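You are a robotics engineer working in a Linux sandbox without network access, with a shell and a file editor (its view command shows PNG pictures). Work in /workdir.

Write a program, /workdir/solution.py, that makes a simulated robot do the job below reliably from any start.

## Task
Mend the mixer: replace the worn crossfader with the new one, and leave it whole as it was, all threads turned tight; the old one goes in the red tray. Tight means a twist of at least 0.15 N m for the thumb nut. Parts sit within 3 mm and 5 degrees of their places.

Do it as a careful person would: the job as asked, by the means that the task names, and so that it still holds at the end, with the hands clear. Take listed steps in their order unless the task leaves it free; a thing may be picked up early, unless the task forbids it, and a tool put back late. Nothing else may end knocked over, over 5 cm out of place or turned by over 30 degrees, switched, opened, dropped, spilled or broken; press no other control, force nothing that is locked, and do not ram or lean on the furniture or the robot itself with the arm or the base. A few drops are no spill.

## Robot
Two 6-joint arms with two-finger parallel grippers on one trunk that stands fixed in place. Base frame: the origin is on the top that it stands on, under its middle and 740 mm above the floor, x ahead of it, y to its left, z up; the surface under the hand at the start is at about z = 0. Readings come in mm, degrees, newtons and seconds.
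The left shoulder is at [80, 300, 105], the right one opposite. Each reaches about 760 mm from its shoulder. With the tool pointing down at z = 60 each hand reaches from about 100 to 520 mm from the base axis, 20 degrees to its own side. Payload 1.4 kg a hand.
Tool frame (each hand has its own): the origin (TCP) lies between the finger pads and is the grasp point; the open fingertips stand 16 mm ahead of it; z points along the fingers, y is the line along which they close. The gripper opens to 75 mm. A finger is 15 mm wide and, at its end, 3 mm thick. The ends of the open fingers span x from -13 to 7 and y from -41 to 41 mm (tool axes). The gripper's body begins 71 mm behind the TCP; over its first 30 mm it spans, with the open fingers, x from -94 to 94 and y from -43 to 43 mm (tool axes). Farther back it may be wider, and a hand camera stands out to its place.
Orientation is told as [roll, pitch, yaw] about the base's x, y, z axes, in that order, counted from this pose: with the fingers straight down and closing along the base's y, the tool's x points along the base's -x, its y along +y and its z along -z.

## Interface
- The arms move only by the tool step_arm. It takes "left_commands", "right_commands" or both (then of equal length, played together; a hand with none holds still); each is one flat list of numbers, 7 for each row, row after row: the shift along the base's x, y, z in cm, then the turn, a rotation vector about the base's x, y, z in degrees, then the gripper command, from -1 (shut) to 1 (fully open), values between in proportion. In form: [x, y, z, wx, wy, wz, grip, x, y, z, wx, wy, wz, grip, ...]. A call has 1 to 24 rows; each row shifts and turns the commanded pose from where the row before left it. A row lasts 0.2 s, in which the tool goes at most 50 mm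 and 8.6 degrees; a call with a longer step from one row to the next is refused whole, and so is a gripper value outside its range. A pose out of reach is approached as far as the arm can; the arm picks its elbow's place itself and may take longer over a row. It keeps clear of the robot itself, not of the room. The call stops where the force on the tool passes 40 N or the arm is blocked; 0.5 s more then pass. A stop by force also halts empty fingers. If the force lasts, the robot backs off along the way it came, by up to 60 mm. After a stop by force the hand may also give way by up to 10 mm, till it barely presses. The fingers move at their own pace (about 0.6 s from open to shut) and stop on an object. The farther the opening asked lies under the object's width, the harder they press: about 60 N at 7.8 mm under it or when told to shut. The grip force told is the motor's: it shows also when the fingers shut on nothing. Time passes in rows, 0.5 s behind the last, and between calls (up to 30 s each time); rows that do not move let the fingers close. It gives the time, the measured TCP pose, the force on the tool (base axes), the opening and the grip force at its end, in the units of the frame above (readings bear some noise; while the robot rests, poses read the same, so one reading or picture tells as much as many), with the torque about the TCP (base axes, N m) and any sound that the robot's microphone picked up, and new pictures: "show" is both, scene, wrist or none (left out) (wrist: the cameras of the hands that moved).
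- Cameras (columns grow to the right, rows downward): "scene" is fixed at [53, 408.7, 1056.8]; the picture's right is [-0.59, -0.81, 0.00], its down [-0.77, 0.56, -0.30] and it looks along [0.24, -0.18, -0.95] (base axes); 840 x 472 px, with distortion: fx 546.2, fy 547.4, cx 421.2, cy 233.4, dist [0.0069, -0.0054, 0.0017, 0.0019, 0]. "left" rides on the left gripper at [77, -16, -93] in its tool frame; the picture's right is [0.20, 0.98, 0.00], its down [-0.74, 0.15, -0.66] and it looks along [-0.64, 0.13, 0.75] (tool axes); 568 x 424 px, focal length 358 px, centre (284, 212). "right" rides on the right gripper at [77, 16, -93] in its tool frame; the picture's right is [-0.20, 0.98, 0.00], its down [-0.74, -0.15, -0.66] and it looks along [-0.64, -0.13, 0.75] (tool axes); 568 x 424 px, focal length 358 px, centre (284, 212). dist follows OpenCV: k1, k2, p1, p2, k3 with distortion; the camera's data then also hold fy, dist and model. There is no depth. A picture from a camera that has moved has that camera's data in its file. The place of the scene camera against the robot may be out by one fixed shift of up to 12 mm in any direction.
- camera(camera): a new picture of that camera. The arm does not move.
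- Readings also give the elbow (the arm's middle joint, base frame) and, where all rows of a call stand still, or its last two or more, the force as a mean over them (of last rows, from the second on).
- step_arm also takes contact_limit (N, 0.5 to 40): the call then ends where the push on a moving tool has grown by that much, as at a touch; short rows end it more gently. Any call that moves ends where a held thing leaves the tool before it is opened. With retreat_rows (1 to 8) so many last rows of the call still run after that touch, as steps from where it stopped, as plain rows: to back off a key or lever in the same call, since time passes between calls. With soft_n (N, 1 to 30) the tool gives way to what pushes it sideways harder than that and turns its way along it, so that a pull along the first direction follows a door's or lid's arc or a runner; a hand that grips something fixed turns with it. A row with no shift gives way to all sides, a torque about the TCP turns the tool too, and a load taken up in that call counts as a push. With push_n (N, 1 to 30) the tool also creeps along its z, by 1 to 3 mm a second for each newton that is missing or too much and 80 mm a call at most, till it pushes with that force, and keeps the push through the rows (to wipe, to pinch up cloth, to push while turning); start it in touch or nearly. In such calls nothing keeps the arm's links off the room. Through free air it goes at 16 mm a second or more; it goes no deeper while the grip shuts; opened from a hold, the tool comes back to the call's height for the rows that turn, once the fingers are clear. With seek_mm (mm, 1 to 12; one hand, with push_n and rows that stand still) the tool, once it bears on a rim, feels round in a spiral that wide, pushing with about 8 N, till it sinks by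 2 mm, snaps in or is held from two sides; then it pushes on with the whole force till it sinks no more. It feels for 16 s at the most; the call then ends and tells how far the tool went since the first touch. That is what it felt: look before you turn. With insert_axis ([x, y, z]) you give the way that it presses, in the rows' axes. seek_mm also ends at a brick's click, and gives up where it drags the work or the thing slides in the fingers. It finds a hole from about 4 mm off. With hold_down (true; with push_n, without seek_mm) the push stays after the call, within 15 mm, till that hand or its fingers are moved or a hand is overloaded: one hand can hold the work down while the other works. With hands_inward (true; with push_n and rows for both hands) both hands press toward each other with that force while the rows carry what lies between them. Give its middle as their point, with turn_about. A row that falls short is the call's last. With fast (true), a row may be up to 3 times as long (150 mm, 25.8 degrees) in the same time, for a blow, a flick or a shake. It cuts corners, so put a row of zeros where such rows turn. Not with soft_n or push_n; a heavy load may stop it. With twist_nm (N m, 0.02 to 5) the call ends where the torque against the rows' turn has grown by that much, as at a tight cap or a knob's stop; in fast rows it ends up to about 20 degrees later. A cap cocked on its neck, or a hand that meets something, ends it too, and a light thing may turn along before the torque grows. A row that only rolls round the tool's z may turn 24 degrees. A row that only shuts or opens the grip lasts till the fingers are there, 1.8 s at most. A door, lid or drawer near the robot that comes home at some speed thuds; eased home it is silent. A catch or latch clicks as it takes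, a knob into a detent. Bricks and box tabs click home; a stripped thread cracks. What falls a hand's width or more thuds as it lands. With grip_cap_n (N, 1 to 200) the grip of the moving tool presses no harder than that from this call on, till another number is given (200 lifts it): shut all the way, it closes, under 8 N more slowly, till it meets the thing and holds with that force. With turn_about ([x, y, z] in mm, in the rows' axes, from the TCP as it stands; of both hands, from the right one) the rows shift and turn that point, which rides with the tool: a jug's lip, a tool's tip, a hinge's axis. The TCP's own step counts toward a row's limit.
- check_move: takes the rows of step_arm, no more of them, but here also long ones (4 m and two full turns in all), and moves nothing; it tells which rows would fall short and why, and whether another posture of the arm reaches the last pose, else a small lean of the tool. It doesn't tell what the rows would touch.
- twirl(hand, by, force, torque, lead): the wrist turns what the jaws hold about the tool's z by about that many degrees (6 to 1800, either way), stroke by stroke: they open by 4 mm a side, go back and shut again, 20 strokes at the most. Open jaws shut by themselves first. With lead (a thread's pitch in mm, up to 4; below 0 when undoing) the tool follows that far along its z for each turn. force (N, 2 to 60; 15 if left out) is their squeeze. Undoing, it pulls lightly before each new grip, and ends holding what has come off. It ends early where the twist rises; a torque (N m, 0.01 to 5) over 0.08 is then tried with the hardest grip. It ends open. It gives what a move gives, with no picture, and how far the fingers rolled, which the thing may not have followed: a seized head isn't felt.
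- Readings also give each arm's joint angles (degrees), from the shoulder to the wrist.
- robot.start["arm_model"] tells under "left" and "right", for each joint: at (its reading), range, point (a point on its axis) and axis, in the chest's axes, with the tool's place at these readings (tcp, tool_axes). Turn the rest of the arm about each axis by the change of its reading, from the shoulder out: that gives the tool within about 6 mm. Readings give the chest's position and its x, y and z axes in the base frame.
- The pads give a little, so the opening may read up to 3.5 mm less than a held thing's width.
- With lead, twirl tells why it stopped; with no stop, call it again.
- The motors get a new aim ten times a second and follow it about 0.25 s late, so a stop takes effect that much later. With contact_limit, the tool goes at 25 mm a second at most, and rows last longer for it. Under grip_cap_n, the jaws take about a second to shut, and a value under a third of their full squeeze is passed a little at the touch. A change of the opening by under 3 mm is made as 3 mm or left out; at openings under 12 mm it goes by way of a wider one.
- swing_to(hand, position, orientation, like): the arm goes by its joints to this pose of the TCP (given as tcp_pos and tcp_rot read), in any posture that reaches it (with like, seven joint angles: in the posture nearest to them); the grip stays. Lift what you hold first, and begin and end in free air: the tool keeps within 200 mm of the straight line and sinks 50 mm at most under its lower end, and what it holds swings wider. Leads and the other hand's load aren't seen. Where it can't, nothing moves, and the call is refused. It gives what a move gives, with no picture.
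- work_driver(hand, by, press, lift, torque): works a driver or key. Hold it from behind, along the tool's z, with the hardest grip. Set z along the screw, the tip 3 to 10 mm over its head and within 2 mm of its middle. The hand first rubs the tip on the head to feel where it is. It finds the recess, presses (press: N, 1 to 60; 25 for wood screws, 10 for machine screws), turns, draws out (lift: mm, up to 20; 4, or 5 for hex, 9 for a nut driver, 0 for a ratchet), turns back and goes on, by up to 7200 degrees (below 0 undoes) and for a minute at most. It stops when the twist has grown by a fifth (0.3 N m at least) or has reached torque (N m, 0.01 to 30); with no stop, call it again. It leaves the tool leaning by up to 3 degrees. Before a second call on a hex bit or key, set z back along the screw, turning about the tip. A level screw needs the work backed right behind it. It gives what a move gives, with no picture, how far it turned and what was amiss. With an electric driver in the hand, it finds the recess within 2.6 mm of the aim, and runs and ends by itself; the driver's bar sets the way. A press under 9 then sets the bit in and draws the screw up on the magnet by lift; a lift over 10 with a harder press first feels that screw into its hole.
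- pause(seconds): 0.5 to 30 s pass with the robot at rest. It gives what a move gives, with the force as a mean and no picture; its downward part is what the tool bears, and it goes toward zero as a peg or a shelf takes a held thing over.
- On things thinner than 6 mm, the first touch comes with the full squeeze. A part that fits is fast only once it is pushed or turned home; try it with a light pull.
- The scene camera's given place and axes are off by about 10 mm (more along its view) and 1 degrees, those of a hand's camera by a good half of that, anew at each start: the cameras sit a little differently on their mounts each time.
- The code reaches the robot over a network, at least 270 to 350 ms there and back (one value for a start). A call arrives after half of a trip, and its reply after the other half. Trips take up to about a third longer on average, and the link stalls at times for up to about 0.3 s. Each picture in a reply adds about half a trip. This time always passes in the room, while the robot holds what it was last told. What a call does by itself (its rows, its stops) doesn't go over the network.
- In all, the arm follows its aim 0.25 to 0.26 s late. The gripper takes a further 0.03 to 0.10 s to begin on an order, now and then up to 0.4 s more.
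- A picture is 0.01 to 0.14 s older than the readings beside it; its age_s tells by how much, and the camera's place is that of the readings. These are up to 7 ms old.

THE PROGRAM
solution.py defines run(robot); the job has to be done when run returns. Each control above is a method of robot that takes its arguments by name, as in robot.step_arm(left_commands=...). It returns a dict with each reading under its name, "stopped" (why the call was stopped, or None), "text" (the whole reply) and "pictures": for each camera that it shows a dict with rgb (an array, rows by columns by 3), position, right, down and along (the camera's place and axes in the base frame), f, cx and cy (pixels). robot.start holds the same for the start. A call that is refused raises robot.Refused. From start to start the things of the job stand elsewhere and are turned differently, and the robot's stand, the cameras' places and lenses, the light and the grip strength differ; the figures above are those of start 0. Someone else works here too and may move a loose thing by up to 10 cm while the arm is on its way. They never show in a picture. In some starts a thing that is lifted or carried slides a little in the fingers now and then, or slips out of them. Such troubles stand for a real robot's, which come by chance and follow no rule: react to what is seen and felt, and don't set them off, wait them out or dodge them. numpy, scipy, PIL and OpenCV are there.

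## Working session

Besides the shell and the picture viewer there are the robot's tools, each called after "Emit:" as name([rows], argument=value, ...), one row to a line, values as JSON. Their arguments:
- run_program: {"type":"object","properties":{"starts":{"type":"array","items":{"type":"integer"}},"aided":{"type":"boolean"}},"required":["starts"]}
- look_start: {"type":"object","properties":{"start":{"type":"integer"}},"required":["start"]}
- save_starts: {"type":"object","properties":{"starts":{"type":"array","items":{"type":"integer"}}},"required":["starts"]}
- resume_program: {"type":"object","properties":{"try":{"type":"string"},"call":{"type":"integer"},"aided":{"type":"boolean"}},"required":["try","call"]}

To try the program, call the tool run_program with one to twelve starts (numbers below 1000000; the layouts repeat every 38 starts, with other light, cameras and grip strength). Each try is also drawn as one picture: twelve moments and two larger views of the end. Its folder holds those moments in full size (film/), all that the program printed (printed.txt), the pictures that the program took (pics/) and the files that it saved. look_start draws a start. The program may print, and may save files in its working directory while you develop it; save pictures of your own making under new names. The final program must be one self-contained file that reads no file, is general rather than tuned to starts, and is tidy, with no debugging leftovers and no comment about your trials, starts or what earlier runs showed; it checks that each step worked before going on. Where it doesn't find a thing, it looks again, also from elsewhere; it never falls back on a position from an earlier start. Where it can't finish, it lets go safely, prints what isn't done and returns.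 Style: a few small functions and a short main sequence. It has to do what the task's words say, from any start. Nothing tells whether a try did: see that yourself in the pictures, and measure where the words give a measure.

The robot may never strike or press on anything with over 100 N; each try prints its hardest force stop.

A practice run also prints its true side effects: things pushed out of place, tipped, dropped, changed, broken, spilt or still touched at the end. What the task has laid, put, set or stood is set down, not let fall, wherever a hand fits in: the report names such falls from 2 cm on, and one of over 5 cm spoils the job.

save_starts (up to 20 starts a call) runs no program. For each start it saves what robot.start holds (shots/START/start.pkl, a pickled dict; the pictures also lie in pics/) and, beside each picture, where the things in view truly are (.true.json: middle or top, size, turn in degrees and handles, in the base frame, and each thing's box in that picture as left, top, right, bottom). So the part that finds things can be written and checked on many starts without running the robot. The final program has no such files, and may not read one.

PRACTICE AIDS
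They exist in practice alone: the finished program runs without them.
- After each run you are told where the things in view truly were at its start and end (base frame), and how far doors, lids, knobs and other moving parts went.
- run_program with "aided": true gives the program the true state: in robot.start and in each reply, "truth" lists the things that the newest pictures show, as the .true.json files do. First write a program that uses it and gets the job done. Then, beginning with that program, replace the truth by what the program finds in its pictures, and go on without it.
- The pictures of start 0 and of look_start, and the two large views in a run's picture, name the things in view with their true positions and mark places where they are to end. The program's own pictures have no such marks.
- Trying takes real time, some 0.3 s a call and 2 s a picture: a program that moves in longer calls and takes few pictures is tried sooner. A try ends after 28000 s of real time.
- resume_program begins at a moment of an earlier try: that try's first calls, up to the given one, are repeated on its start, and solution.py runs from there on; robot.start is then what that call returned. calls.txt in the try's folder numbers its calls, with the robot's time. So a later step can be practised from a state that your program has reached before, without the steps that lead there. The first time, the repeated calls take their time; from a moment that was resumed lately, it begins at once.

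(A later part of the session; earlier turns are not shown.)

```bash
cd /workdir && cat src/40_arm* src/50_things* src/55_bench*
```

```text
# ---------------------------------------------------------------- the arms

SHOULDER, UPPER_ARM, FOREARM, WRIST_LINK, HAND = (20, 0, 105), 264, 252.2, 75, (44, 0, 164)
SHAKE = np.array([-0.5, 0.5, -0.5, 1, -1, -1])
STILL = np.zeros(6)
FELL_SHORT = "a pose is out of reach"


class Arm:
    """An arm's reach, readings and moves. A posture lists its joints' angles from the base out."""

    def __init__(self, robot, side):
        self.robot, self.side, self.reply, self.opening, self.sounds = robot, side, robot.start, 75, ""
        foot = np.add(robot.start["arm_model"][side]["point"][0], robot.start["chest position"])
        self.base = pose(*foot[:2])
        self.inward = -np.sign(foot[1])
        swing = sorted((173 * self.inward, -148 * self.inward))
        self.limits = np.array([swing, (-88, 118), (10, 161), (-74, 101.5), (-88, 88), (-118, 118)]).T
        self.mount = inv(self.tool) @ camera_pose(robot.start["pictures"][side])
        self.aim, self.droop, self.residue, self.hitch = self.tool, STILL, STILL, None

    def read(self, name):
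        return self.reply[f"{self.side}_{name}"]

    @property
    def tool(self):
        return pose(*self.read("tcp_pos"), *self.read("tcp_rot")) @ DOWN

    def tool_at(self, posture):
        swing, shoulder, elbow, wrist, sway, roll = posture
        return (self.base @ pose(yaw=swing) @ pose(*SHOULDER, pitch=shoulder) @ pose(z=UPPER_ARM, pitch=elbow)
                @ pose(z=FOREARM, pitch=wrist) @ pose(z=WRIST_LINK, roll=sway) @ pose(yaw=roll) @ pose(*HAND))

    def posture(self, tools):
        wrists = inv(self.base) @ np.asarray(tools) @ inv(pose(*HAND))
        x, y, z = np.moveaxis(wrists[..., :3, 3], -1, 0)
        swing = np.arctan2(y, x)
        cos, sin = np.cos(swing)[..., None], np.sin(swing)[..., None]
        outward = cos * wrists[..., 0, :3] + sin * wrists[..., 1, :3]
        across = cos * wrists[..., 1, :3] - sin * wrists[..., 0, :3]
        pitch = np.arctan2(outward[..., 2], wrists[..., 2, 2]) % (2 * np.pi)
        far = np.hypot(x, y) - SHOULDER[0] - WRIST_LINK * np.sin(pitch)
        high = z - SHOULDER[2] - WRIST_LINK * np.cos(pitch)
        elbow = np.arccos(np.clip((far ** 2 + high ** 2 - UPPER_ARM ** 2 - FOREARM ** 2) / (2 * UPPER_ARM * FOREARM), -1, 1))
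        shoulder = np.arctan2(far, high) - np.arctan2(FOREARM * np.sin(elbow), UPPER_ARM + FOREARM * np.cos(elbow))
        sway, roll = np.arcsin(np.clip(-across[..., 2], -1, 1)), np.arctan2(across[..., 0], across[..., 1])
        return np.degrees(np.stack([swing, shoulder, elbow, pitch - shoulder - elbow, sway, roll], -1))

    def slack(self, tools):
        """How many degrees the joints have to spare at these poses; below 0 they are out of reach."""
        posture = self.posture(tools)
        return np.minimum(posture - self.limits[0], self.limits[1] - posture).min(-1)

    def commands(self, steps):
        rows = [np.r_[step[:3] / 10, step[3:], self.opening / 37.5 - 1] for step in steps]
        return {f"{self.side}_commands": np.ravel(rows).tolist()}

    def reaches(self, path, onward=()):
        """Whether the rest of the robot lets the arm follow a path and go on through a few more poses."""
        picks = np.unique(np.linspace(0, len(path) - 1, 24 - len(onward)).round().astype(int))
        steps = steps_along([self.tool, *np.array(path)[picks], *onward])
        try:
            return "would meet" not in self.robot.check_move(**self.commands(steps))["text"]
        except self.robot.Refused:
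            return True

    def play(self, steps, look=False, **options):
        """Runs steps of shift and turn; tells whether they ran to their end.

        Rows count in tenths of a mm and of a degree, so what rounding leaves over is carried on.
        """
        sums = self.residue + np.cumsum(steps, 0)
        steps, self.residue = np.diff(sums.round(1), axis=0, prepend=0), sums[-1] - sums[-1].round(1)
        for first in range(0, len(steps), 24):
            part, show = steps[first:first + 24], "wrist" if look and first + 24 >= len(steps) else "none"
            try:
                self.reply = self.robot.step_arm(**self.commands(part), show=show, **options)
            except self.robot.Refused as refusal:
                raise Trouble(f"a move was refused ({refusal})")
            self.sounds += str(self.reply.get("heard"))
            self.hitch = self.reply["stopped"] or ("out of reach" in self.reply["text"] and FELL_SHORT)
            self.aim = self.tool if self.hitch else reduce(stepped, part, self.aim)
            if self.hitch:
                return False
        return True

    def run(self, steps, look=False, **options):
        if not self.play(steps, look, **options):
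            raise Trouble(self.hitch)

    def relax(self, lower=0):
        """Takes the aim back to where the tool is, or a little lower, so that it hardly presses."""
        self.play(split(step_between(self.aim, pose(z=-lower) @ stepped(self.tool, self.droop)), 8))

    def free_joints(self):
        """Takes a joint that is stuck at its end off it, by one small turn about the fingertips."""
        if self.slack(self.aim) < 0.5:
            turns = 5 * np.r_[np.eye(6)[3:], -np.eye(6)[3:]]
            self.play([max(turns, key=lambda turn: self.slack(stepped(self.aim, turn)))])

    def aims(self, postures):
        return [self.tool_at(posture) for posture in np.clip(postures, self.limits[0] + 0.5, self.limits[1] - 0.5)]

    def follow(self, path, look=False, settle=False, pace=35):
        """Moves through poses; settle ends with a fading shake, which takes the joints' friction out."""
        postures = self.posture(path) + self.posture(self.aim) - self.posture(self.tool)
        steps = [row for step in steps_along([self.aim, *self.aims(postures)]) for row in split(step, pace)]
        if settle:
            shares = np.r_[0, np.linspace(1, 0, 9) * (-1) ** np.arange(9)]
            steps += steps_along(self.aims(postures[-1] + np.outer(shares, SHAKE)))
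        self.run(steps + [STILL] * look, look)
        if settle:
            self.droop = step_between(self.tool, self.aim)

    def rise(self, height, pace=6):
        """Moves the aim up or down; tells how far the tool followed."""
        before = self.tool[2, 3]
        self.run(split(np.r_[0, 0, height, 0, 0, 0], pace))
        return self.tool[2, 3] - before

    def set_opening(self, opening, **options):
        self.opening = min(opening, 75)
        self.play([STILL], **options)

    def swept(self, start, goal):
        """The poses on the way from one pose to another when all joints turn evenly."""
        first, last = self.posture([start, goal])
        count = int(np.abs(last - first).max() / 5) + 2
        return [self.tool_at(posture) for posture in np.linspace(first, last, count)[1:]]

    def bearing(self, point):
        x, y, _ = apply(inv(self.base), point)
        return np.degrees(np.arctan2(y, x)), np.hypot(x, y)

    def lookout(self, swing, radius=120):
        """A high pose near the arm's foot, with the camera looking outward."""
        return self.base @ pose(yaw=np.clip(swing, *self.limits[:, 0] * 0.95)) @ pose(radius, 0, 150) @ DOWN

    def scan(self, swings):
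        """The views from lookouts at these swings toward the other arm."""
        views = []
        for swing in swings:
            self.follow(self.swept(self.tool, self.lookout(swing * self.inward)), look=True)
            views.append(self.view())
        return views

    def view(self):
        if self.side not in self.reply["pictures"]:
            self.play([STILL], look=True)
        hand = fingers(self.read("finger_gap")) + PALM
        return View(self.reply["pictures"][self.side], self.tool @ self.mount, [(hand, self.tool)])

    def calibrate(self, views):
        """Corrects the camera's mount by the open fingers, which stand out in the mean of these views."""
        mean = View({**self.robot.start["pictures"][self.side], "rgb": np.mean([v.rgb for v in views], 0)}, self.mount)
        trials = [fit(mean, fingers(75), pose(4 * k, 0, -5 * k), (5, 5, 5, 0.3, 0.3, 0.3), search=30) for k in (-1, 0, 1)]
        self.mount = inv(max(trials, key=lambda trial: trial[1])[0]) @ self.mount
        for view in views:
            view.camera = view.hand[0][1] @ self.mount


def split(step, pace):
    count = int(max(norm(step[:3]) / pace, norm(step[3:]) / 8)) + 1
    return [step / count] * count


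# ---------------------------------------------------------------- the things of the job

UPRIGHT = pose()
HALF_TURNS, ANY_TURN = (0, 180), range(0, 360, 15)


@dataclass
class Grip:
    """A pose of the hand on a thing. Its cost grows when it has failed; stroke is how far it turns a nut."""
    pose: np.ndarray
    width: float
    lean: float
    cost: float = 0
    stroke: float = 0


def grips(tips, yaws, width, leans=(0, 10, -10, 20, -20, 30, -30), frame=UPRIGHT, cants=(0,)):
    """Grips with the fingertips at a point, leaning about the line along which they close or canted across it."""
    return [Grip(frame @ pose(*tips, cant, 0, yaw) @ pose(pitch=lean) @ pose(z=16) @ DOWN, width, abs(lean) + 3 * abs(cant))
            for yaw in yaws for lean in leans for cant in cants]


def rolled(size, angle):
    """The pose in which a box meets the ground when it is rolled about its length."""
    turn = pose(roll=-angle)
    return pose(z=np.abs(turn[2, :3]) @ size / 2) @ turn @ pose(z=-size[2] / 2)


def stands(place):
    return place[2, 2] > 0.75


class Thing:
    """Something on the bench. Its frame lies in the middle of its foot.

    turns are those that leave it looking the same, rolls the ways it can lie, and from a roll of short
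    it drops upright. seat is its place in the mixer, and entry the height over the seat at which it
    hangs just clear. body is its look in the fingers' shadow and closeup its look on the mat, in views
    of these tones. slip tells how far it may be off in a grip, along and about the tool's axes.
    A part is lost from when it has fallen or is missed till it is touched again.
    """
    shape = body = closeup = tint = seat = place = None
    grips, side_grips, turns, rolls, tones, lost = (), (), HALF_TURNS, (0,), ("plain",), False
    short, entry, sag, raised, least_score = 18, 0, 0, 0, 0.6
    slip = (2, 0.1, 0.5, 0.05, 1, 0.05)

    def __init__(self, name, size, **traits):
        self.name, self.size = name, np.array(size, float)
        vars(self).update(traits)
        self.rests = [rolled(self.size, roll) for roll in self.rolls]

    @property
    def small(self):
        """Whether the thing is too small for one picture to tell its distance well."""
        return self.size.max() < 40

    @property
    def level(self):
        return apply(self.place, self.points)[:, 2].min()

    @property
    def middle(self):
        return apply(self.place, (0, 0, self.size[2] / 2))

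    @property
    def rest(self):
        """The way of lying that is nearest to the thing's pose."""
        return max(self.rests, key=lambda rest: rest[2, :3] @ self.place[2, :3])

    @property
    def askew(self):
        return angle_between(self.rest[2, :3], self.place[2, :3]) > 11

    @property
    def levelled(self):
        """The thing's place on the mat, without the errors in its tilt and height."""
        return pose(*self.middle[:2], yaw=heading(self.place)) @ self.rest

    def grips_at(self, place):
        return self.grips if stands(place) else self.side_grips

    def patch(self, rest):
        """The middle and the extent of what shows in the thing's tint when it rests that way."""
        return apply(rest, (0, 0, self.size[2] / 2)), np.abs(rest[:3, :3]) @ self.size

    @property
    def points(self):
        xs, ys = (np.linspace(-length / 2, length / 2, int(length / 30) + 2) for length in self.size[:2])
        return np.array([(x, y, z) for x in xs for y in ys for z in (0, self.size[2])])

    def distance(self, points):
        return outside(points, self.place, self.size)


def outside(points, place, size):
    """How far points lie outside a box that stands at a place."""
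    beyond = np.abs(apply(inv(place @ pose(z=size[2] / 2)), points)) - np.divide(size, 2)
    return norm(np.maximum(beyond, 0), axis=-1) + np.minimum(beyond.max(-1), 0)


def small_part(name, size, **traits):
    """A part that is rolled back upright in steps, held across its length."""
    ways = [grips((0, 0, 5), (90, 270), 23.4, (0, 18, -18, 36), inv(rolled(size, roll))) for roll in (90, 180)]
    return Thing(name, size, rolls=(0, 90, 180), side_grips=sum(ways, []), **traits)


def cap(name, colour, seat):
    ways = grips((0, 0, 5), (0, 180), 13.5) + grips((0, 0, 5), (90, 270), 23.4)
    body, stripe = block(0, 0, 0.3, 17.8, 23.4, 13.4, colour), face(oblong(0, 0, 18.1, 21.5, 2.5), WHITE)
    return small_part(name, (24, 14, 18), shape=body + stripe, body=body, tint=colour,
                      tones=("plain", "lifted"), grips=ways, seat=seat, entry=14)


def nut(name, seat):
    ways = [replace(grip, stroke=stroke, cost=cost) for stroke, cost in ((135, 0), (75, 25)) for grip in grips((0, 0, 6), ANY_TURN, 23.4)]
    return small_part(name, (24, 24, 16), shape=nut_shape(), closeup=loose_nut_shape(), tint=BLACK,
                      tones=["lifted"], grips=ways, seat=seat, entry=19, turns=ANY_TURN)


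def crossfader(name, colour, tint):
    """Upright it is gripped across its width, on its side by its lever or across its height."""
    size = (84, 20, 22)
    lying = inv(rolled(size, 90))
    ways = grips((0, 19.5, 7.5), [90], 7.8, [30], lying)
    for x, yaw in ((17, 0), (-17, 180)):
        ways += grips((x, 0, 5), [yaw], 21.4, frame=lying)
        ways += grips((x, 0, 10), [yaw], 23.5, range(-24, 25, 8), lying, (14, -14, 19, -19, 24, -24))
    return Thing(name, size, shape=fader_shape(colour), tint=tint, tones=("plain", "hues"), rolls=(0, 90), short=16,
                 grips=grips((0, 0, 9), HALF_TURNS, 19.1), side_grips=ways, seat=pose(0, -107, 35), entry=16,
                 slip=(2, 0.1, 2, 0.05, 2, 0.05))


def red_tray():
    return Thing("red tray", (150, 110, 25), shape=tray_shape(), tint=RED)


class Mixer(Thing):
    """The case with the parts that sit on it."""

    def __init__(self):
        super().__init__("mixer", (220, 300, 81), tint=SILVER, turns=[0], least_score=0.25, case=case_shape())
        ribs = grips((-94.3, 9, 6), (90, 270), 11.6) + grips((94.3, 9, 6), (90, 270), 11.6)
        self.plate = Thing("face plate", (218, 147, 20), shape=plate_shape(), tint=SILVER, grips=ribs, turns=[0],
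                           seat=pose(0, -75, 58), entry=23, sag=10, least_score=0.25, slip=(2, 0.5, 2, 1.5, 4, 1))
        self.caps = [cap("left cap", BLACK, pose(-36, -38, 63)), cap("right cap", BLACK, pose(36, -38, 63)),
                     cap("red cap", RED, pose(0, -107, 63, yaw=90))]
        self.nuts = [nut("left nut", pose(-85, -122, 61)), nut("right nut", pose(85, -122, 61))]
        self.fader = crossfader("worn crossfader", BEIGE, SILVER)
        self.parts = [self.fader, self.plate, *self.nuts, *self.caps]

    @property
    def shape(self):
        hidden = self.parts[:1] if self.plate in self.parts else []
        return self.case + total(part.shape.at(pose(z=part.raised) @ part.seat) for part in self.parts if part not in hidden)

    def patch(self, rest):
        return self.plate.patch(self.plate.seat @ pose(z=-7))

    def distance(self, points):
        boxes = ((0, (220, 300, 61)), (-75, (200, 125, 81)), (82, (120, 110, 76)))
        return np.min([outside(points, self.place @ pose(y=y), size) for y, size in boxes], 0)


# ---------------------------------------------------------------- finding things

def merit(view, shape, place, others):
    """How well a shape's pixels have the right tints, each tint counting for itself; less where few of them show."""
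    colours, _, owner = render(view, [(shape.shaded(place, 0), place), *view.hand, *others])
    colours, (red, blue, green, light, dark) = colours[owner == 0], view.tints[:, owner == 0]
    wanted = np.r_[tints_of(colours) & colours.any(1), [~colours.any(1)]]
    right = [red, blue, green, np.maximum(light, 0.6 * dark), np.maximum(dark, 0.4 * light), ~green]
    counts = wanted.sum(1)
    shares = (wanted * right).sum(1) / np.sqrt(counts + 20)
    return shares.sum() / (counts / np.sqrt(counts + 20) + 0.1).sum() * min(len(colours) / 3000, 1) ** 0.15


def blankness(view, thing, place):
    """1 where a thing's faces are blank in the picture, less where a stripe, slot or hole shows that the pose does not explain."""
    colours, _, owner = render(view, [((thing.closeup or thing.shape).shaded(place), place), *view.hand])
    flat = (owner == 0) & (relief(colours[..., 1] + 300.0 * owner, 7) == 0)
    return max(1 - 3 * (relief(view.lifted.rgb.mean(-1), 3)[flat] > 25).sum() / (flat.sum() + 50), 0.5)


def flips(thing, rest):
    """The turns that change the look of a thing that rests this way, but not the patch it covers."""
    return [0] if 180 in thing.turns and abs(rest[2, 2]) > 0.9 else HALF_TURNS


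def sightings(view, votes, thing, middle, radius):
    """The poses at which a patch of the thing's size gets the most votes, with their scores."""
    for rest in thing.rests:
        centre, extent = thing.patch(rest)
        cell = max(extent[:2].min() / 20, radius / 200)
        inner = (extent[:2] / cell / 2).round().astype(int) * 2 + 1
        outer = inner + 2 * (inner.min() // 4 + 1)
        peaks = []
        for yaw in range(0, 180, 6):
            corner = pose(*middle[:2], middle[2] + centre[2], yaw=yaw) @ pose(-radius, -radius)
            grid = view.overhead(votes, corner, cell, int(2 * radius / cell))
            inside, around = (cv2.boxFilter(grid, -1, box.tolist(), None, (-1, -1), False, cv2.BORDER_CONSTANT) for box in (inner, outer))
            scores = inside / inner.prod() - 0.5 * (around - inside) / (outer.prod() - inner.prod())
            for _ in range(3):
                _, score, _, spot = cv2.minMaxLoc(scores)
                peaks.append((score, corner @ pose(*np.multiply(spot, cell))))
                cv2.circle(scores, spot, int(inner.max()), -1, -1)
        kept = []
        for score, place in sorted(peaks, key=lambda peak: -peak[0]):
            known = [norm((place - k)[:2, 3]) < 0.6 * extent.max() and abs(place[0, :2] @ k[0, :2]) > 0.7 for k in kept]
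            if score > thing.least_score and len(kept) < 4 and not any(known):
                kept.append(place)
                yield from ((score, place @ pose(yaw=flip) @ pose(*-centre) @ rest) for flip in flips(thing, rest))


def measure(view, thing, guess, doubt, others, search, centre=UPRIGHT):
    """The pose of a thing near a guess, and how sure it is (0 to 1).

    doubt tells how far the guess may be off at a centre on the thing: across, up, in tilt and in turn.
    A picture hardly tells the roll of a slim thing, so that is kept.
    """
    guess, shape = guess @ centre, (thing.closeup or thing.shape).at(inv(centre))
    (across, up, tilt, turn), upright = doubt, np.abs(guess[2, :3])
    tilt = np.where([np.delete(thing.size, k).max() < 40 for k in range(3)], 0.1, tilt)
    spread = np.r_[across + (up - across) * upright, tilt + (turn - tilt) * upright]
    trials = [fit(getattr(view, tone), shape, guess, spread, view.hand + others, search) for tone in thing.tones]
    return max(((place @ inv(centre), quality * merit(view, shape, place, others)) for place, quality in trials),
               key=lambda trial: trial[1])


def home_in(view, thing, place, others):
    """Measures a thing from a rough guess; gives its pose and a score, which is 0 if it is not there."""
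    doubt, least = (20, 15, 15, 7) if thing.lost else (20, 7, 1.5, 7), 0.5 if thing.lost and not thing.small else 0.3
    stages = [(view.coarse, 14, 0.1), (view.coarse, 6, 0.2)] if thing.size.max() > 100 else []
    for image, search, needed in stages + [(view, 24, 0.15), (view, 8, least)]:
        place, score = measure(image, thing, place, doubt, [] if thing.lost else others, search)
        if score < needed:
            return place, 0
    return place, score


def old_guesses(views, thing):
    """Poses, each with a view, for a thing that is where it was or has just tipped over."""
    spot = pose(*thing.middle[:2], thing.level, yaw=heading(thing.place))
    tipped = [spot @ pose(yaw=flip) @ rest for rest in thing.rests for flip in flips(thing, rest) if flip or rest is not thing.rest]
    return [(place, view) for view in views for place in [thing.place, *tipped]]


def new_guesses(views, thing, others):
    """Poses, each with a view, from patches of a thing's tint. A lost part may also lie on the mixer."""
    middles, radius, found = [(250, 0, 0)], 600, []
    if thing.place is not None:
        middles = [np.r_[thing.middle[:2], level] for level in ((0, 60) if thing.lost else [thing.level])]
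        radius = 450 if thing.lost else 130 + thing.size.max() / 2
    for view in views:
        votes = view.votes(thing.tint, others, beside=not thing.lost)
        found += [(score, place, view) for middle in middles for score, place in sightings(view, votes, thing, middle, radius)]
    yield from (entry[1:] for entry in sorted(found, key=lambda entry: -entry[0])[:60 if thing.lost else 40])


def likelihood(view, thing, place):
    """How much a pose counts: less in the scene camera, far from where the thing was, or lying another way."""
    weight = (1 if view.hand else 0.6) * (blankness(view, thing, place) if len(thing.rests) > 1 else 1)
    if thing.place is None:
        return weight
    near = thing.lost or norm((place - thing.place)[:2, 3]) < 25 + thing.size.max()
    habit = 0.02 if not thing.small else 0.1 if thing.lost else 0.18
    return weight * (1 if near else 0.6) * (1 - habit * (1 - place[:3, 2] @ thing.place[:3, 2]))


def find(views, thing, others=(), possible=lambda place: True):
    """The possible pose at which a thing is most surely seen in these views, or None."""
    others, best = list(others), (0, None)
    for guesses in ([] if thing.place is None else old_guesses(views, thing), new_guesses(views, thing, others)):
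        for guess, view in guesses:
            place, score = home_in(view, thing, guess, others)
            if score > best[0] and possible(place):
                best = max(best, (score * likelihood(view, thing, place), place), key=lambda trial: trial[0])
        if best[0] > (0.42 if thing.small else 0.55):
            break
    return best[1]


# ---------------------------------------------------------------- room on the bench

class Site(namedtuple("Site", "places bonus host")):
    """Places to choose from, in the frame of the thing that hosts them, if any."""

    @property
    def frame(self):
        return self.host.place if self.host else UPRIGHT

    def thinned(self, most):
        if len(self.places) <= most:
            return self
        kept = np.random.default_rng(0).permutation(len(self.places))[:most]
        return Site(self.places[kept], self.bonus[kept], self.host)


def robot_parts(arm, other):
    """What one arm has to keep clear of: the camera's mast, its own foot and the other arm at rest."""
    mast = [Thing("mast", size, place=pose(-40, -5)) for size in ((100, 100, 70), (50, 50, 800))]
    return mast + [Thing("foot", (80, 80, 135), place=arm.base), Thing("arm", (260, 120, 600), place=other.base @ pose(70))]


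class Bench:
    """Where the mat is free, and how far points are from what is known or may be in the way."""
    CORNER, CELL, COUNT = np.array([-600, -900]), 5, 360

    def __init__(self, views, things, fixtures):
        self.things, self.fixtures = things, fixtures
        known = [(thing.shape, thing.place) for thing in things]
        across, along = np.meshgrid(*[np.arange(self.COUNT) * self.CELL] * 2)
        self.cells = np.dstack([across + self.CORNER[0], along + self.CORNER[1], 0 * across])
        tally = np.zeros(across.shape)
        for view in views:
            ahead = apply(inv(view.camera), self.cells)[..., 2] > 0
            weight = 1 / (1 + (norm(self.cells[..., :2] - view.camera[:2, 3], axis=-1) / 250) ** 4) if view.hand else 0.04
            tally += ahead * weight * view.overhead(view.votes(MAT, known), pose(*self.CORNER), self.CELL, self.COUNT)
        under_part = np.min([thing.distance(self.cells) for thing in things if thing.seat is not None], 0) < 45
        mat = (cv2.medianBlur((tally > 0.05).astype(np.uint8), 3) > 0) | under_part
        beside = self.room(self.cells[..., None, :])
        self.mat, self.open = self.depth(mat), self.depth(mat | (beside < 50) | ((beside < 150) & (tally > -0.05)))

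    def depth(self, region):
        """How far each cell lies inside a region; below 0 outside it."""
        inside, outside = (cv2.distanceTransform(part.astype(np.uint8), cv2.DIST_L2, 5) for part in (region, ~region))
        return (inside - outside) * self.CELL

    def least(self, chart, points):
        cells = np.clip((points[..., :2] - self.CORNER) / self.CELL + 0.5, 0, self.COUNT - 1).astype(int)
        return chart[cells[..., 1], cells[..., 0]].min(-1)

    def room(self, points, skipped=()):
        return np.min([thing.distance(points).min(-1) for thing in self.things + self.fixtures if thing not in skipped], 0)

    def comfort(self, points, skipped=()):
        """Up to 25 for sets of points well clear of everything; below 0 where they may touch."""
        room = np.minimum(self.room(points, skipped) - 5, 25)
        return np.minimum(room, 5) + np.clip(room - 5, 0, 20) * 0.5 * (1 + np.clip(self.least(self.open, points) / 30, -1, 1))

    def under(self, thing):
        """The known thing that a thing lies or leans on, or None."""
        points = (thing.middle + 0.8 * (apply(thing.place, thing.points) - thing.middle)) * (1, 1, 0)
        hosts = [other for other in self.things if other is not thing and not other.small and other.size[1] >= thing.size[1]]
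        return next((other for other in hosts if other.distance(points + (0, 0, other.middle[2])).min() < -2), None)

    def spots(self, thing, rest, base, near, skipped):
        """The places on the mat around an arm's base at which a thing would lie well, best near a point."""
        cells = self.cells[::4, ::4][self.mat[::4, ::4] > thing.size.min() / 2 + 12]
        cells = cells[norm(cells - base[:3, 3], axis=1) < 480 + thing.size.max() / 3]
        places = np.tile([pose(yaw=yaw) @ rest for yaw in range(0, 360, 15)], (len(cells), 1, 1, 1))
        places[..., :3, 3] += cells[:, None]
        places = places.reshape(-1, 4, 4)
        points = apply(places, thing.points)
        margin = np.minimum(self.least(self.mat, points), self.room(points, [thing, skipped]) - 10)
        offsets = (places[:, :2, 3] - base[:2, 3]) @ (1, 1j)
        swings = np.abs(np.angle(offsets / ((near[:2] - base[:2, 3]) @ (1, 1j)), deg=True))
        handy = np.interp(np.abs(offsets), (100, 200, 380, 480), (0, 10, 10, 2)) - np.interp(swings, (50, 180), (0, 25))
        bonus = np.interp(margin, (0, 10, 35), (-30, 10, 35)) + handy - 0.03 * norm(places[:, :2, 3] - near[:2], axis=1)
        return Site(places[margin > 0], bonus[margin > 0], None)
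```

```bash
cd /workdir && cat src/60_hand*
```

```text
# ---------------------------------------------------------------- taking and setting down

PLAY, HOVER = 18, 60
CLOSE, NEAR, ROUGH = ((3, 3, 1, 1.5), 8), ((5, 4, 2, 4), 20), ((15, 10, 3, 4), 44)


def hand_points(gap):
    """Points on the outside of the hand and wrist, in the tool's frame; the first four are its tips."""
    fingers_side = np.linspace([(x, gap / 2 + 3, 16) for x in (-6.5, 6.8)], [(x, gap / 2 + 25, -66) for x in (-78, 6.8)], 5)
    body = [(side * x, y, -71) for side in (-1, 1) for x, y in ((94, 14), (94, 43), (63, 43), (32, 43))]
    wrist = [(100, 35, -115), (-85, 35, -170), (0, 35, -170), (-44, 35, -250)]
    side = np.r_[fingers_side.reshape(-1, 3), body, wrist]
    return np.stack([side, side * (1, -1, 1)], 1).reshape(-1, 3)


class Hand:
    """Plans grips and routes for one arm, measures things with its camera and knows what it holds."""

    def __init__(self, arm, bench, mixer):
        self.arm, self.bench, self.mixer = arm, bench, mixer
        self.held = self.grip = self.as_taken = self.in_hand = self.helper = None
        self.barred, self.shunned = [], []

    def place_of(self, thing):
        if thing is self.held:
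            return self.arm.tool @ self.in_hand
        return self.mixer.place @ pose(z=thing.raised) @ thing.seat if thing in self.mixer.parts else thing.place

    def seats(self, thing):
        return Site(np.array([thing.seat @ pose(yaw=turn) for turn in thing.turns]), 0, self.mixer)

    def spots(self, thing, rest=UPRIGHT, skipped=None):
        """The places on the mat for a thing; those in the room that the face plate will need count less."""
        plate = self.mixer.plate
        site = self.bench.spots(thing, rest, self.arm.base, apply(self.mixer.place, (0, -75, 0)), skipped)
        kept = thing is not plate and plate in self.mixer.parts and self.best(plate, self.spots(plate, skipped=thing))
        if kept:
            site.bonus[:] -= np.interp(outside(apply(site.places, thing.points), kept[1], plate.size).min(-1), (25, 50), (40, 0))
        return site

    def site_of(self, thing):
        if thing in self.mixer.parts:
            return Site(thing.seat[None], 0, self.mixer)
        host = self.bench.under(thing)
        place = inv(host.place) @ thing.place if host else thing.place if thing.askew else thing.levelled
        return Site(place[None], 0, host)

    def tools(self, thing, site, grip):
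        """The hand's poses for a grip at a site's places; for a nut on its stud, all through a stroke."""
        turns = np.linspace(0, -grip.stroke, 4) if site.host is self.mixer and grip.stroke else [0]
        places = site.host.levelled @ site.places if site.host else site.places
        return np.array([places @ pose(yaw=turn) @ grip.pose for turn in turns])

    def rate(self, thing, site, grip):
        """How well the hand can hold a thing with this grip at a site's places; -inf where it can't."""
        tools = self.tools(thing, site, grip)
        slack = [self.arm.slack(pose(z=lift) @ tools) for lift in (0, 20, 45, 75)]
        reach = np.min([*slack[0], *slack[1], slack[2][0] + 4 if site.host else slack[1][0]], 0) - 2
        usable = (reach > 0) & (tools[0, :, 2, 2] < -0.66)
        for barred in self.barred:
            usable &= norm(apply(tools[[0, -1]], np.eye(3) * 100) - apply(barred, np.eye(3) * 100), axis=-1).max((0, 2)) > 15
        points = apply(tools[:, usable], hand_points(grip.width + PLAY))
        comfort = np.minimum(self.bench.comfort(points, [thing, site.host]), 2 * self.bench.room(points[..., 16:, :], [thing]) - 8)
        comfort[points[..., 4:, 2].min(-1) < 6] = -1
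        crowding = np.interp(self.bench.room(points, self.bench.things), (0, 70), (25, 0))
        if not site.host:
            crowding += np.interp(self.bench.least(self.bench.open, points), (-20, 50), (25, 0))
        scores = np.full(len(usable), -np.inf)
        scores[usable] = np.where(comfort > 0, comfort - crowding, -np.inf).min(0)
        scores += np.interp(reach, (0, 5, 25), (0, 15, 18)) + np.clip(slack[2][0], -6, 0) + np.clip(slack[3][0], -3, 3) + site.bonus - 0.25 * grip.lean
        scores -= 8 * sum(norm(tools[0, :, :2, 3] - point, axis=-1) < 70 for point in self.shunned)
        if site.host is self.mixer:
            scores -= 0.06 * norm(apply(tools, [(-130, 0, 0)])[..., 0, :2] - self.mixer.place[:2, 3], axis=-1).mean(0)
        return scores

    def ease(self, thing, grip):
        """How well the hand can take a thing from where it is."""
        return self.rate(thing, self.site_of(thing), grip)[0] - grip.cost

    def before(self, thing, site, later):
        """A site whose places also count by how well the thing can go on from them to a later one."""
        site, later = site.thinned(3000), later.thinned(1500)
        bonus = np.full(len(site.places), -np.inf)
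        for grip in thing.grips_at(site.places[0]) if len(bonus) else ():
            onward = self.rate(thing, later, grip).max(initial=-np.inf) if grip.lean < 40 and grip.cost < 25 else -np.inf
            if onward > -np.inf:
                bonus = np.maximum(bonus, onward + self.rate(thing, site, grip))
        return Site(site.places[bonus > -np.inf], bonus[bonus > -np.inf], None)

    def best(self, thing, site):
        """The grip and the place of a site that suit each other best, or None."""
        if thing is self.held:
            ways = [(0, self.grip)]
        else:
            ways = [(self.ease(thing, grip), grip) for grip in thing.grips_at(self.place_of(thing))]
        best, limit = (-np.inf, None), 46 + np.max(site.bonus, initial=-99)
        for score, grip in sorted(ways, key=lambda way: -way[0]):
            if score + limit - 0.25 * grip.lean > best[0] + 1 and len(site.places):
                scores = score + self.rate(thing, site, grip)
                best = max(best, (scores.max(), (grip, site.places[scores.argmax()])), key=lambda option: option[0])
        return best[1]

    def gets_to(self, thing, site, grip):
        """Asks the robot whether its body is in the way of a grip, and bars the grip there if so."""
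        tools = self.tools(thing, site, grip)[:, 0]
        if self.route(self.above(tools[0], HOVER), tools):
            return True
        self.barred.append(tools[[0, -1], None])
        return False

    def choose(self, thing, site):
        """The best grip and place that the arm gets to, or None."""
        for _ in range(50):
            choice = self.best(thing, site)
            if choice is None:
                return None
            grip, goal = choice[0], Site(choice[1][None], 0, site.host)
            if (thing is self.held or self.gets_to(thing, self.site_of(thing), grip)) and self.gets_to(thing, goal, grip):
                return choice
        return None

    def plan(self, thing, site):
        choice = self.choose(thing, site)
        if choice is None:
            raise Trouble(f"there is no way to move the {thing.name}")
        return choice

    def above(self, tool, height):
        """The pose that far over another, or as far over it as the arm reaches."""
        options = [pose(z=lift) @ tool for lift in np.arange(height, 0, -5)]
        return next((option for option in options if self.arm.slack(option) > 2), tool)

    def climb(self, tool, points, height):
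        """Two poses that lift the points over a height: straight up, then by the shoulder."""
        top = high = self.above(tool, height - apply(tool, points)[:, 2].min())
        for lift in range(2, 30, 2):
            if apply(high, points)[:, 2].min() < height - 2:
                high = self.arm.tool_at(self.arm.posture(top) - (0, lift, 0, 0, 0, 0))
        return [top, high]

    def route(self, goal, onward=()):
        """The best way to a pose, over everything on the bench, that the robot's body allows; or None."""
        arm, routes = self.arm, []
        load = apply(self.in_hand, self.held.points) if self.held else np.zeros((1, 3))
        points = np.r_[hand_points(arm.opening), load]
        for height in (108, 145):
            first, last = self.climb(arm.tool, points, height), self.climb(goal, points, height)[::-1]
            swings = arm.posture([arm.tool, goal])[:, 0]
            for radius, roll in ((None, 0), (230, 0), (175, 0), (170, 20), (170, -20), (120, 0)):
                stops = first + [arm.lookout(swing, radius) @ pose(yaw=roll) for swing in swings if radius] + last
                path = np.array([stops[0]] + [step for a, b in zip(stops, stops[1:]) for step in arm.swept(a, b)])
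                off_arm = norm(apply(inv(arm.base) @ path, load)[..., :2], axis=-1).min(-1) - 60
                comfort = np.minimum(self.bench.comfort(apply(path, points)), off_arm)
                routes.append((comfort.min() + comfort.mean() - 0.1 * len(path), [*path, goal]))
        ranked = sorted(routes, key=lambda route: -route[0])
        return next((path for _, path in ranked if arm.reaches(path, onward)), None)

    def get_free(self):
        """Takes a joint off its end, and the hand so far off the robot's body that it can rise."""
        self.arm.free_joints()
        here, points = self.arm.tool, hand_points(self.arm.opening)
        rings = [[pose(*shift) @ here for shift in circle(0, 0, 8, across, 8)] for across in (30, 60, 90)]
        options = [here] + [tool for ring in rings for tool in sorted(ring, key=lambda tool: -self.bench.room(apply(tool, points)))]
        free = next((tool for tool in options if self.arm.slack(tool) > 0 and self.arm.reaches([tool], [self.above(tool, 100)])), here)
        if free is not here:
            self.arm.follow([free], pace=8)

    def travel(self, goal):
        """Goes to a pose, and ends with a picture; where the arm falls short, it plans anew from there."""
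        for tries_left in (2, 1, 0):
            path = self.route(goal)
            if path is None:
                raise Trouble("the robot's body is in the way")
            try:
                return self.arm.follow(path, look=True, settle=True)
            except Trouble:
                if self.arm.hitch is not FELL_SHORT or not tries_left:
                    raise
                self.get_free()

    @property
    def resting(self):
        return not self.held and norm(self.arm.tool - self.arm.lookout(0)) < 15

    def rest(self):
        if not self.resting:
            self.travel(self.arm.lookout(0))

    def surroundings(self, skipped):
        """The shapes and places of the things that may hide a thing."""
        host = skipped in self.bench.things and not skipped.lost and self.bench.under(skipped)
        things = [thing for thing in [*self.bench.things, self.held] if thing not in (None, skipped, host)]
        return [(thing.shape, self.place_of(thing)) for thing in things]

    def track(self, thing, scope=CLOSE, least=0.2):
        """Measures a loose thing, or the mixer around a part's seat, close to where it was; a small thing keeps its level."""
        subject, centre = (thing, UPRIGHT) if thing in self.bench.things else (self.mixer, thing.seat)
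        doubt = np.multiply(scope[0], (1, 0.03 if subject.small else 1, 1, 1))
        place, score = measure(self.arm.view(), subject, subject.place, doubt, self.surroundings(subject), scope[1], centre)
        if score > least:
            subject.place = place
        return score > least

    def may_lie(self, thing, place):
        """Whether a thing can be at a place. A small part is not mistaken for another one, or for a rib or a knob."""
        points, others = apply(place, thing.points), [other for other in self.bench.things if other is not thing]
        moved = np.inf if thing.lost else norm((place - thing.place)[:2, 3])
        if thing.small:
            x, y, z = apply(inv(self.mixer.place), points.mean(0))
            twins = [other for other in others + self.mixer.parts if other.small]
            if any(norm((place - self.place_of(twin))[:2, 3]) < min(moved, 38) for twin in twins):
                return False
            if abs(x) < 110 and abs(y) < 150:
                return abs(x) < 72 and y < 0 and 35 < z < 90
        on_mat = points[:, 2].min() < 30 and self.bench.least(self.bench.mat, points[:, None]).max() > 0
        return moved < 25 + thing.size.max() or on_mat or any(other.distance(points).min() < 10 for other in others)

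    def locate(self, thing, from_here=True):
        """Finds a loose thing again, from here or else from elsewhere."""
        old = thing.place
        for count, view in enumerate(self.views_of(old[:3, 3], from_here)):
            thing.lost |= count > 2 and thing.seat is not None
            place = find([view], thing, self.surroundings(thing), partial(self.may_lie, thing))
            if place is not None:
                turns = thing.turns if abs(place[2, 2]) > 0.9 else [0]
                thing.place = min((place @ pose(yaw=turn) for turn in turns), key=lambda new: norm(new[:3, :3] - old[:3, :3]))
                return
        raise Trouble(f"the {thing.name} is not to be seen")

    def views_of(self, point, from_here):
        """Views from here, from around a point, and then from all round the arm's foot."""
        if from_here:
            yield self.arm.view()
        self.arm.opening = self.arm.opening if self.held else 75
        swing, radius = self.arm.bearing(point)
        around = [(np.degrees(aside / radius), radius - nearer) for nearer, aside in ((110, 0), (170, 60), (170, -60), (50, 70), (50, -70))]
        for turn, reach in around + [(side * turn, reach) for side in (1, -1) for turn in (30, 65, 100) for reach in (120, 270)]:
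            lookout = self.arm.lookout(swing + turn, np.clip(reach, 120, 290))
            clear = self.bench.least(self.bench.open, apply(lookout, hand_points(75))) > 0
            path = (clear or reach <= 120 or (turn, reach) in around) and self.route(lookout)
            if path:
                self.arm.follow(path, look=True, settle=True)
                yield self.arm.view()

    def inspect(self):
        """Measures how the held thing sits in the fingers, whose shadow hides what is printed on it."""
        view, shape = self.arm.view(), (self.held.body or self.held.shape).at(self.as_taken)
        others = view.hand + self.surroundings(self.held)
        for search, least in ((0, 0.4), (30, 0.5)):
            place, quality = fit(view, shape, self.arm.tool, self.held.slip, others, search, 100)
            if quality > least:
                self.in_hand = inv(self.arm.tool) @ place @ self.as_taken
                return

    def deepen(self, depth):
        """Takes note that the held thing hangs that much lower than it seemed to, on the same line of sight."""
        sight = self.in_hand[:3, 3] - self.arm.mount[:3, 3]
        self.as_taken = self.in_hand = pose(*sight * depth / -(self.arm.tool[2, :3] @ sight)) @ self.in_hand

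    def confirm(self, thing):
        """Measures a loose thing or a part's seat anew; tells whether it is about where it was."""
        subject = thing if thing in self.bench.things else self.mixer
        old, tool = subject.place, self.arm.tool
        if subject is not self.mixer or not self.track(thing, ROUGH, 0.35):
            self.locate(subject)
        change = step_between(old, subject.place)
        return norm(change[:2]) < 20 and norm(change[3:]) < 15 and norm(self.arm.tool - tool) < 2

    def hover(self, thing, tool, height=HOVER):
        """Brings the hand over a pose on a thing; tells whether the thing is about where it was."""
        self.travel(self.above(self.place_of(thing) @ tool, height))
        return self.confirm(thing)

    def approach(self, thing, site):
        """Brings the open hand over a thing that is to go to a site; gives the grip for it."""
        for _ in range(4):
            self.grip = self.plan(thing, site)[0]
            self.arm.opening = self.grip.width + PLAY
            if self.hover(thing, self.grip.pose):
                return self.grip
        raise Trouble(f"the {thing.name} is never where it was")

    def feel_level(self, thing, grip):
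        """Touches the mat on both sides of a small thing, to learn how far from the camera it was seen.

        The hand is never quite level, so one finger touches a little early.
        """
        sight = apply(thing.place, (0, 0, 10)) - (self.arm.tool @ self.arm.mount)[:3, 3]
        self.arm.follow([pose(z=18) @ thing.place @ grip], settle=True, pace=12)
        if not self.push(-5, 70, lambda lag: lag > 8):
            raise Trouble(f"there is nothing under the {thing.name}")
        level = apply(self.arm.tool, hand_points(self.arm.opening)[:4])[:, 2].min() - 1.3
        thing.place, thing.lost = pose(*sight * (level - thing.level) / sight[2]) @ thing.place, False
        self.arm.relax(-6)

    def close_in(self, thing, grip, height=25):
        """Brings the open fingers around a thing, from a height, till they get no closer."""
        misses = [np.inf]
        for back in (height, 0, 0, 0, 0):
            self.arm.follow([self.place_of(thing) @ grip @ pose(z=-back)], look=True, settle=True, pace=12)
            if not self.track(thing, NEAR if back else CLOSE):
                raise Trouble(f"the {thing.name} is not where it was")
            miss = step_between(self.arm.tool, self.place_of(thing) @ grip)
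            misses.append(norm(miss[:3]))
            if (misses[-1] < 1.3 and norm(miss[3:]) < 2) or (len(misses) > 3 and misses[-1] > 0.8 * misses[-2]):
                break
        if misses[-1] > 4:
            raise Trouble(f"the fingers do not get around the {thing.name}")

    def shut(self, thing, grip):
        """Shuts the fingers, which square the thing up and centre it between them."""
        offset = to_twist(inv(self.arm.tool) @ self.place_of(thing) @ grip.pose)
        self.grip, self.as_taken = grip, to_pose(offset * (1, 0, 1, 0, 1, 0)) @ inv(grip.pose)
        self.arm.set_opening(0, grip_cap_n=200)
        if not self.grips_it():
            raise Trouble(f"the fingers missed the {thing.name}")

    def grips_it(self):
        return self.arm.opening == 0 and abs(self.arm.read("finger_gap") - self.grip.width) < 2.5

    def hold(self, thing):
        (self.mixer.parts if thing in self.mixer.parts else self.bench.things).remove(thing)
        self.held, self.in_hand, thing.lost = thing, self.as_taken, False

    def pick_up(self, thing, site):
        grip = self.approach(thing, site)
        if thing.small:
            self.feel_level(thing, grip.pose)
        self.close_in(thing, grip.pose, 8 if thing.small else 25)
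        self.shut(thing, grip)
        self.hold(thing)
        self.arm.follow([self.above(self.arm.tool, 45 + thing.sag)], pace=10)

    def push(self, step, most, done):
        """Moves the aim up or down in steps, with the hand kept straight, till done(lag); tells if so."""
        arm, start = self.arm, self.arm.tool
        for aim in np.arange(step, np.sign(step) * (most + 1), step):
            ran = arm.play([np.r_[0, 0, step, np.clip(0.8 * step_between(arm.tool, start)[3:], -1, 1)]])
            if done(0 if arm.hitch is FELL_SHORT else abs(aim - (arm.tool[2, 3] - start[2, 3]))):
                return True
            if not ran:
                raise Trouble(arm.hitch)
        return False

    def let_go(self, seated=False):
        """Opens the fingers, rises and takes a picture."""
        if self.held:
            self.held.place = self.place_of(self.held)
            (self.mixer.parts if seated else self.bench.things).append(self.held)
            self.held = None
        if self.arm.opening == 0:
            self.arm.set_opening(max(self.grip.width, self.arm.read("finger_gap")) + PLAY)
        self.arm.follow([self.above(self.arm.tool, 50)], look=True, pace=12)

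    def carry(self, site):
        """Brings the held thing over the best of a site's places, and gives that place."""
        for _ in range(4):
            place, old = self.plan(self.held, site)[1], site.frame
            self.travel(self.above(old @ place @ inv(self.in_hand), 50))
            self.inspect()
            if not site.host or self.held is self.mixer.plate or self.confirm(self.held if site.host is self.mixer else site.host):
                return place
        raise Trouble(f"the {site.host.name} is never where it was")

    def lower(self):
        """Lets the held thing down till something bears it, lets go, and looks how it lies."""
        thing = self.held
        if not self.push(-5, 160, lambda lag: lag > 8 + thing.sag):
            raise Trouble(f"there is nothing under the {thing.name}")
        self.arm.relax(3 + thing.sag)
        self.let_go()
        thing.place = pose(z=thing.level) @ thing.levelled
        self.locate(thing)

    def set_down(self, site):
        place = self.carry(site)
        self.arm.follow([self.above(site.frame @ place @ inv(self.in_hand), 18 + self.held.sag)], settle=True, pace=12)
        self.lower()

    def put_aside(self):
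        """Sets the held thing down on the mat, or right here if the arm gets to no free place."""
        self.held.place = self.place_of(self.held)
        site = self.spots(self.held, self.held.rest)
        if self.choose(self.held, site):
            return self.set_down(site)
        self.lower()

    def distrust(self, thing):
        """Makes the last grip dearer, and those that close along the same line, and the place of the hand."""
        self.shunned.append(self.arm.tool[:2, 3])
        for grip in [*thing.grips, *thing.side_grips] if self.grip else ():
            grip.cost += 3 * (grip is self.grip) + 3 * (abs(grip.pose[:3, 1] @ self.grip.pose[:3, 1]) > 0.9)

    def recover(self, thing):
        """Gets clear after a step went wrong; puts down what the fingers hold, or else looks for it from elsewhere."""
        self.arm.relax()
        self.get_free()
        if self.held and self.grips_it():
            self.arm.follow([self.above(self.arm.tool, 30)], pace=8)
            return self.put_aside()
        thing.lost |= thing is self.held
        self.let_go()
        if thing in self.bench.things:
            self.locate(thing, from_here=False)
```

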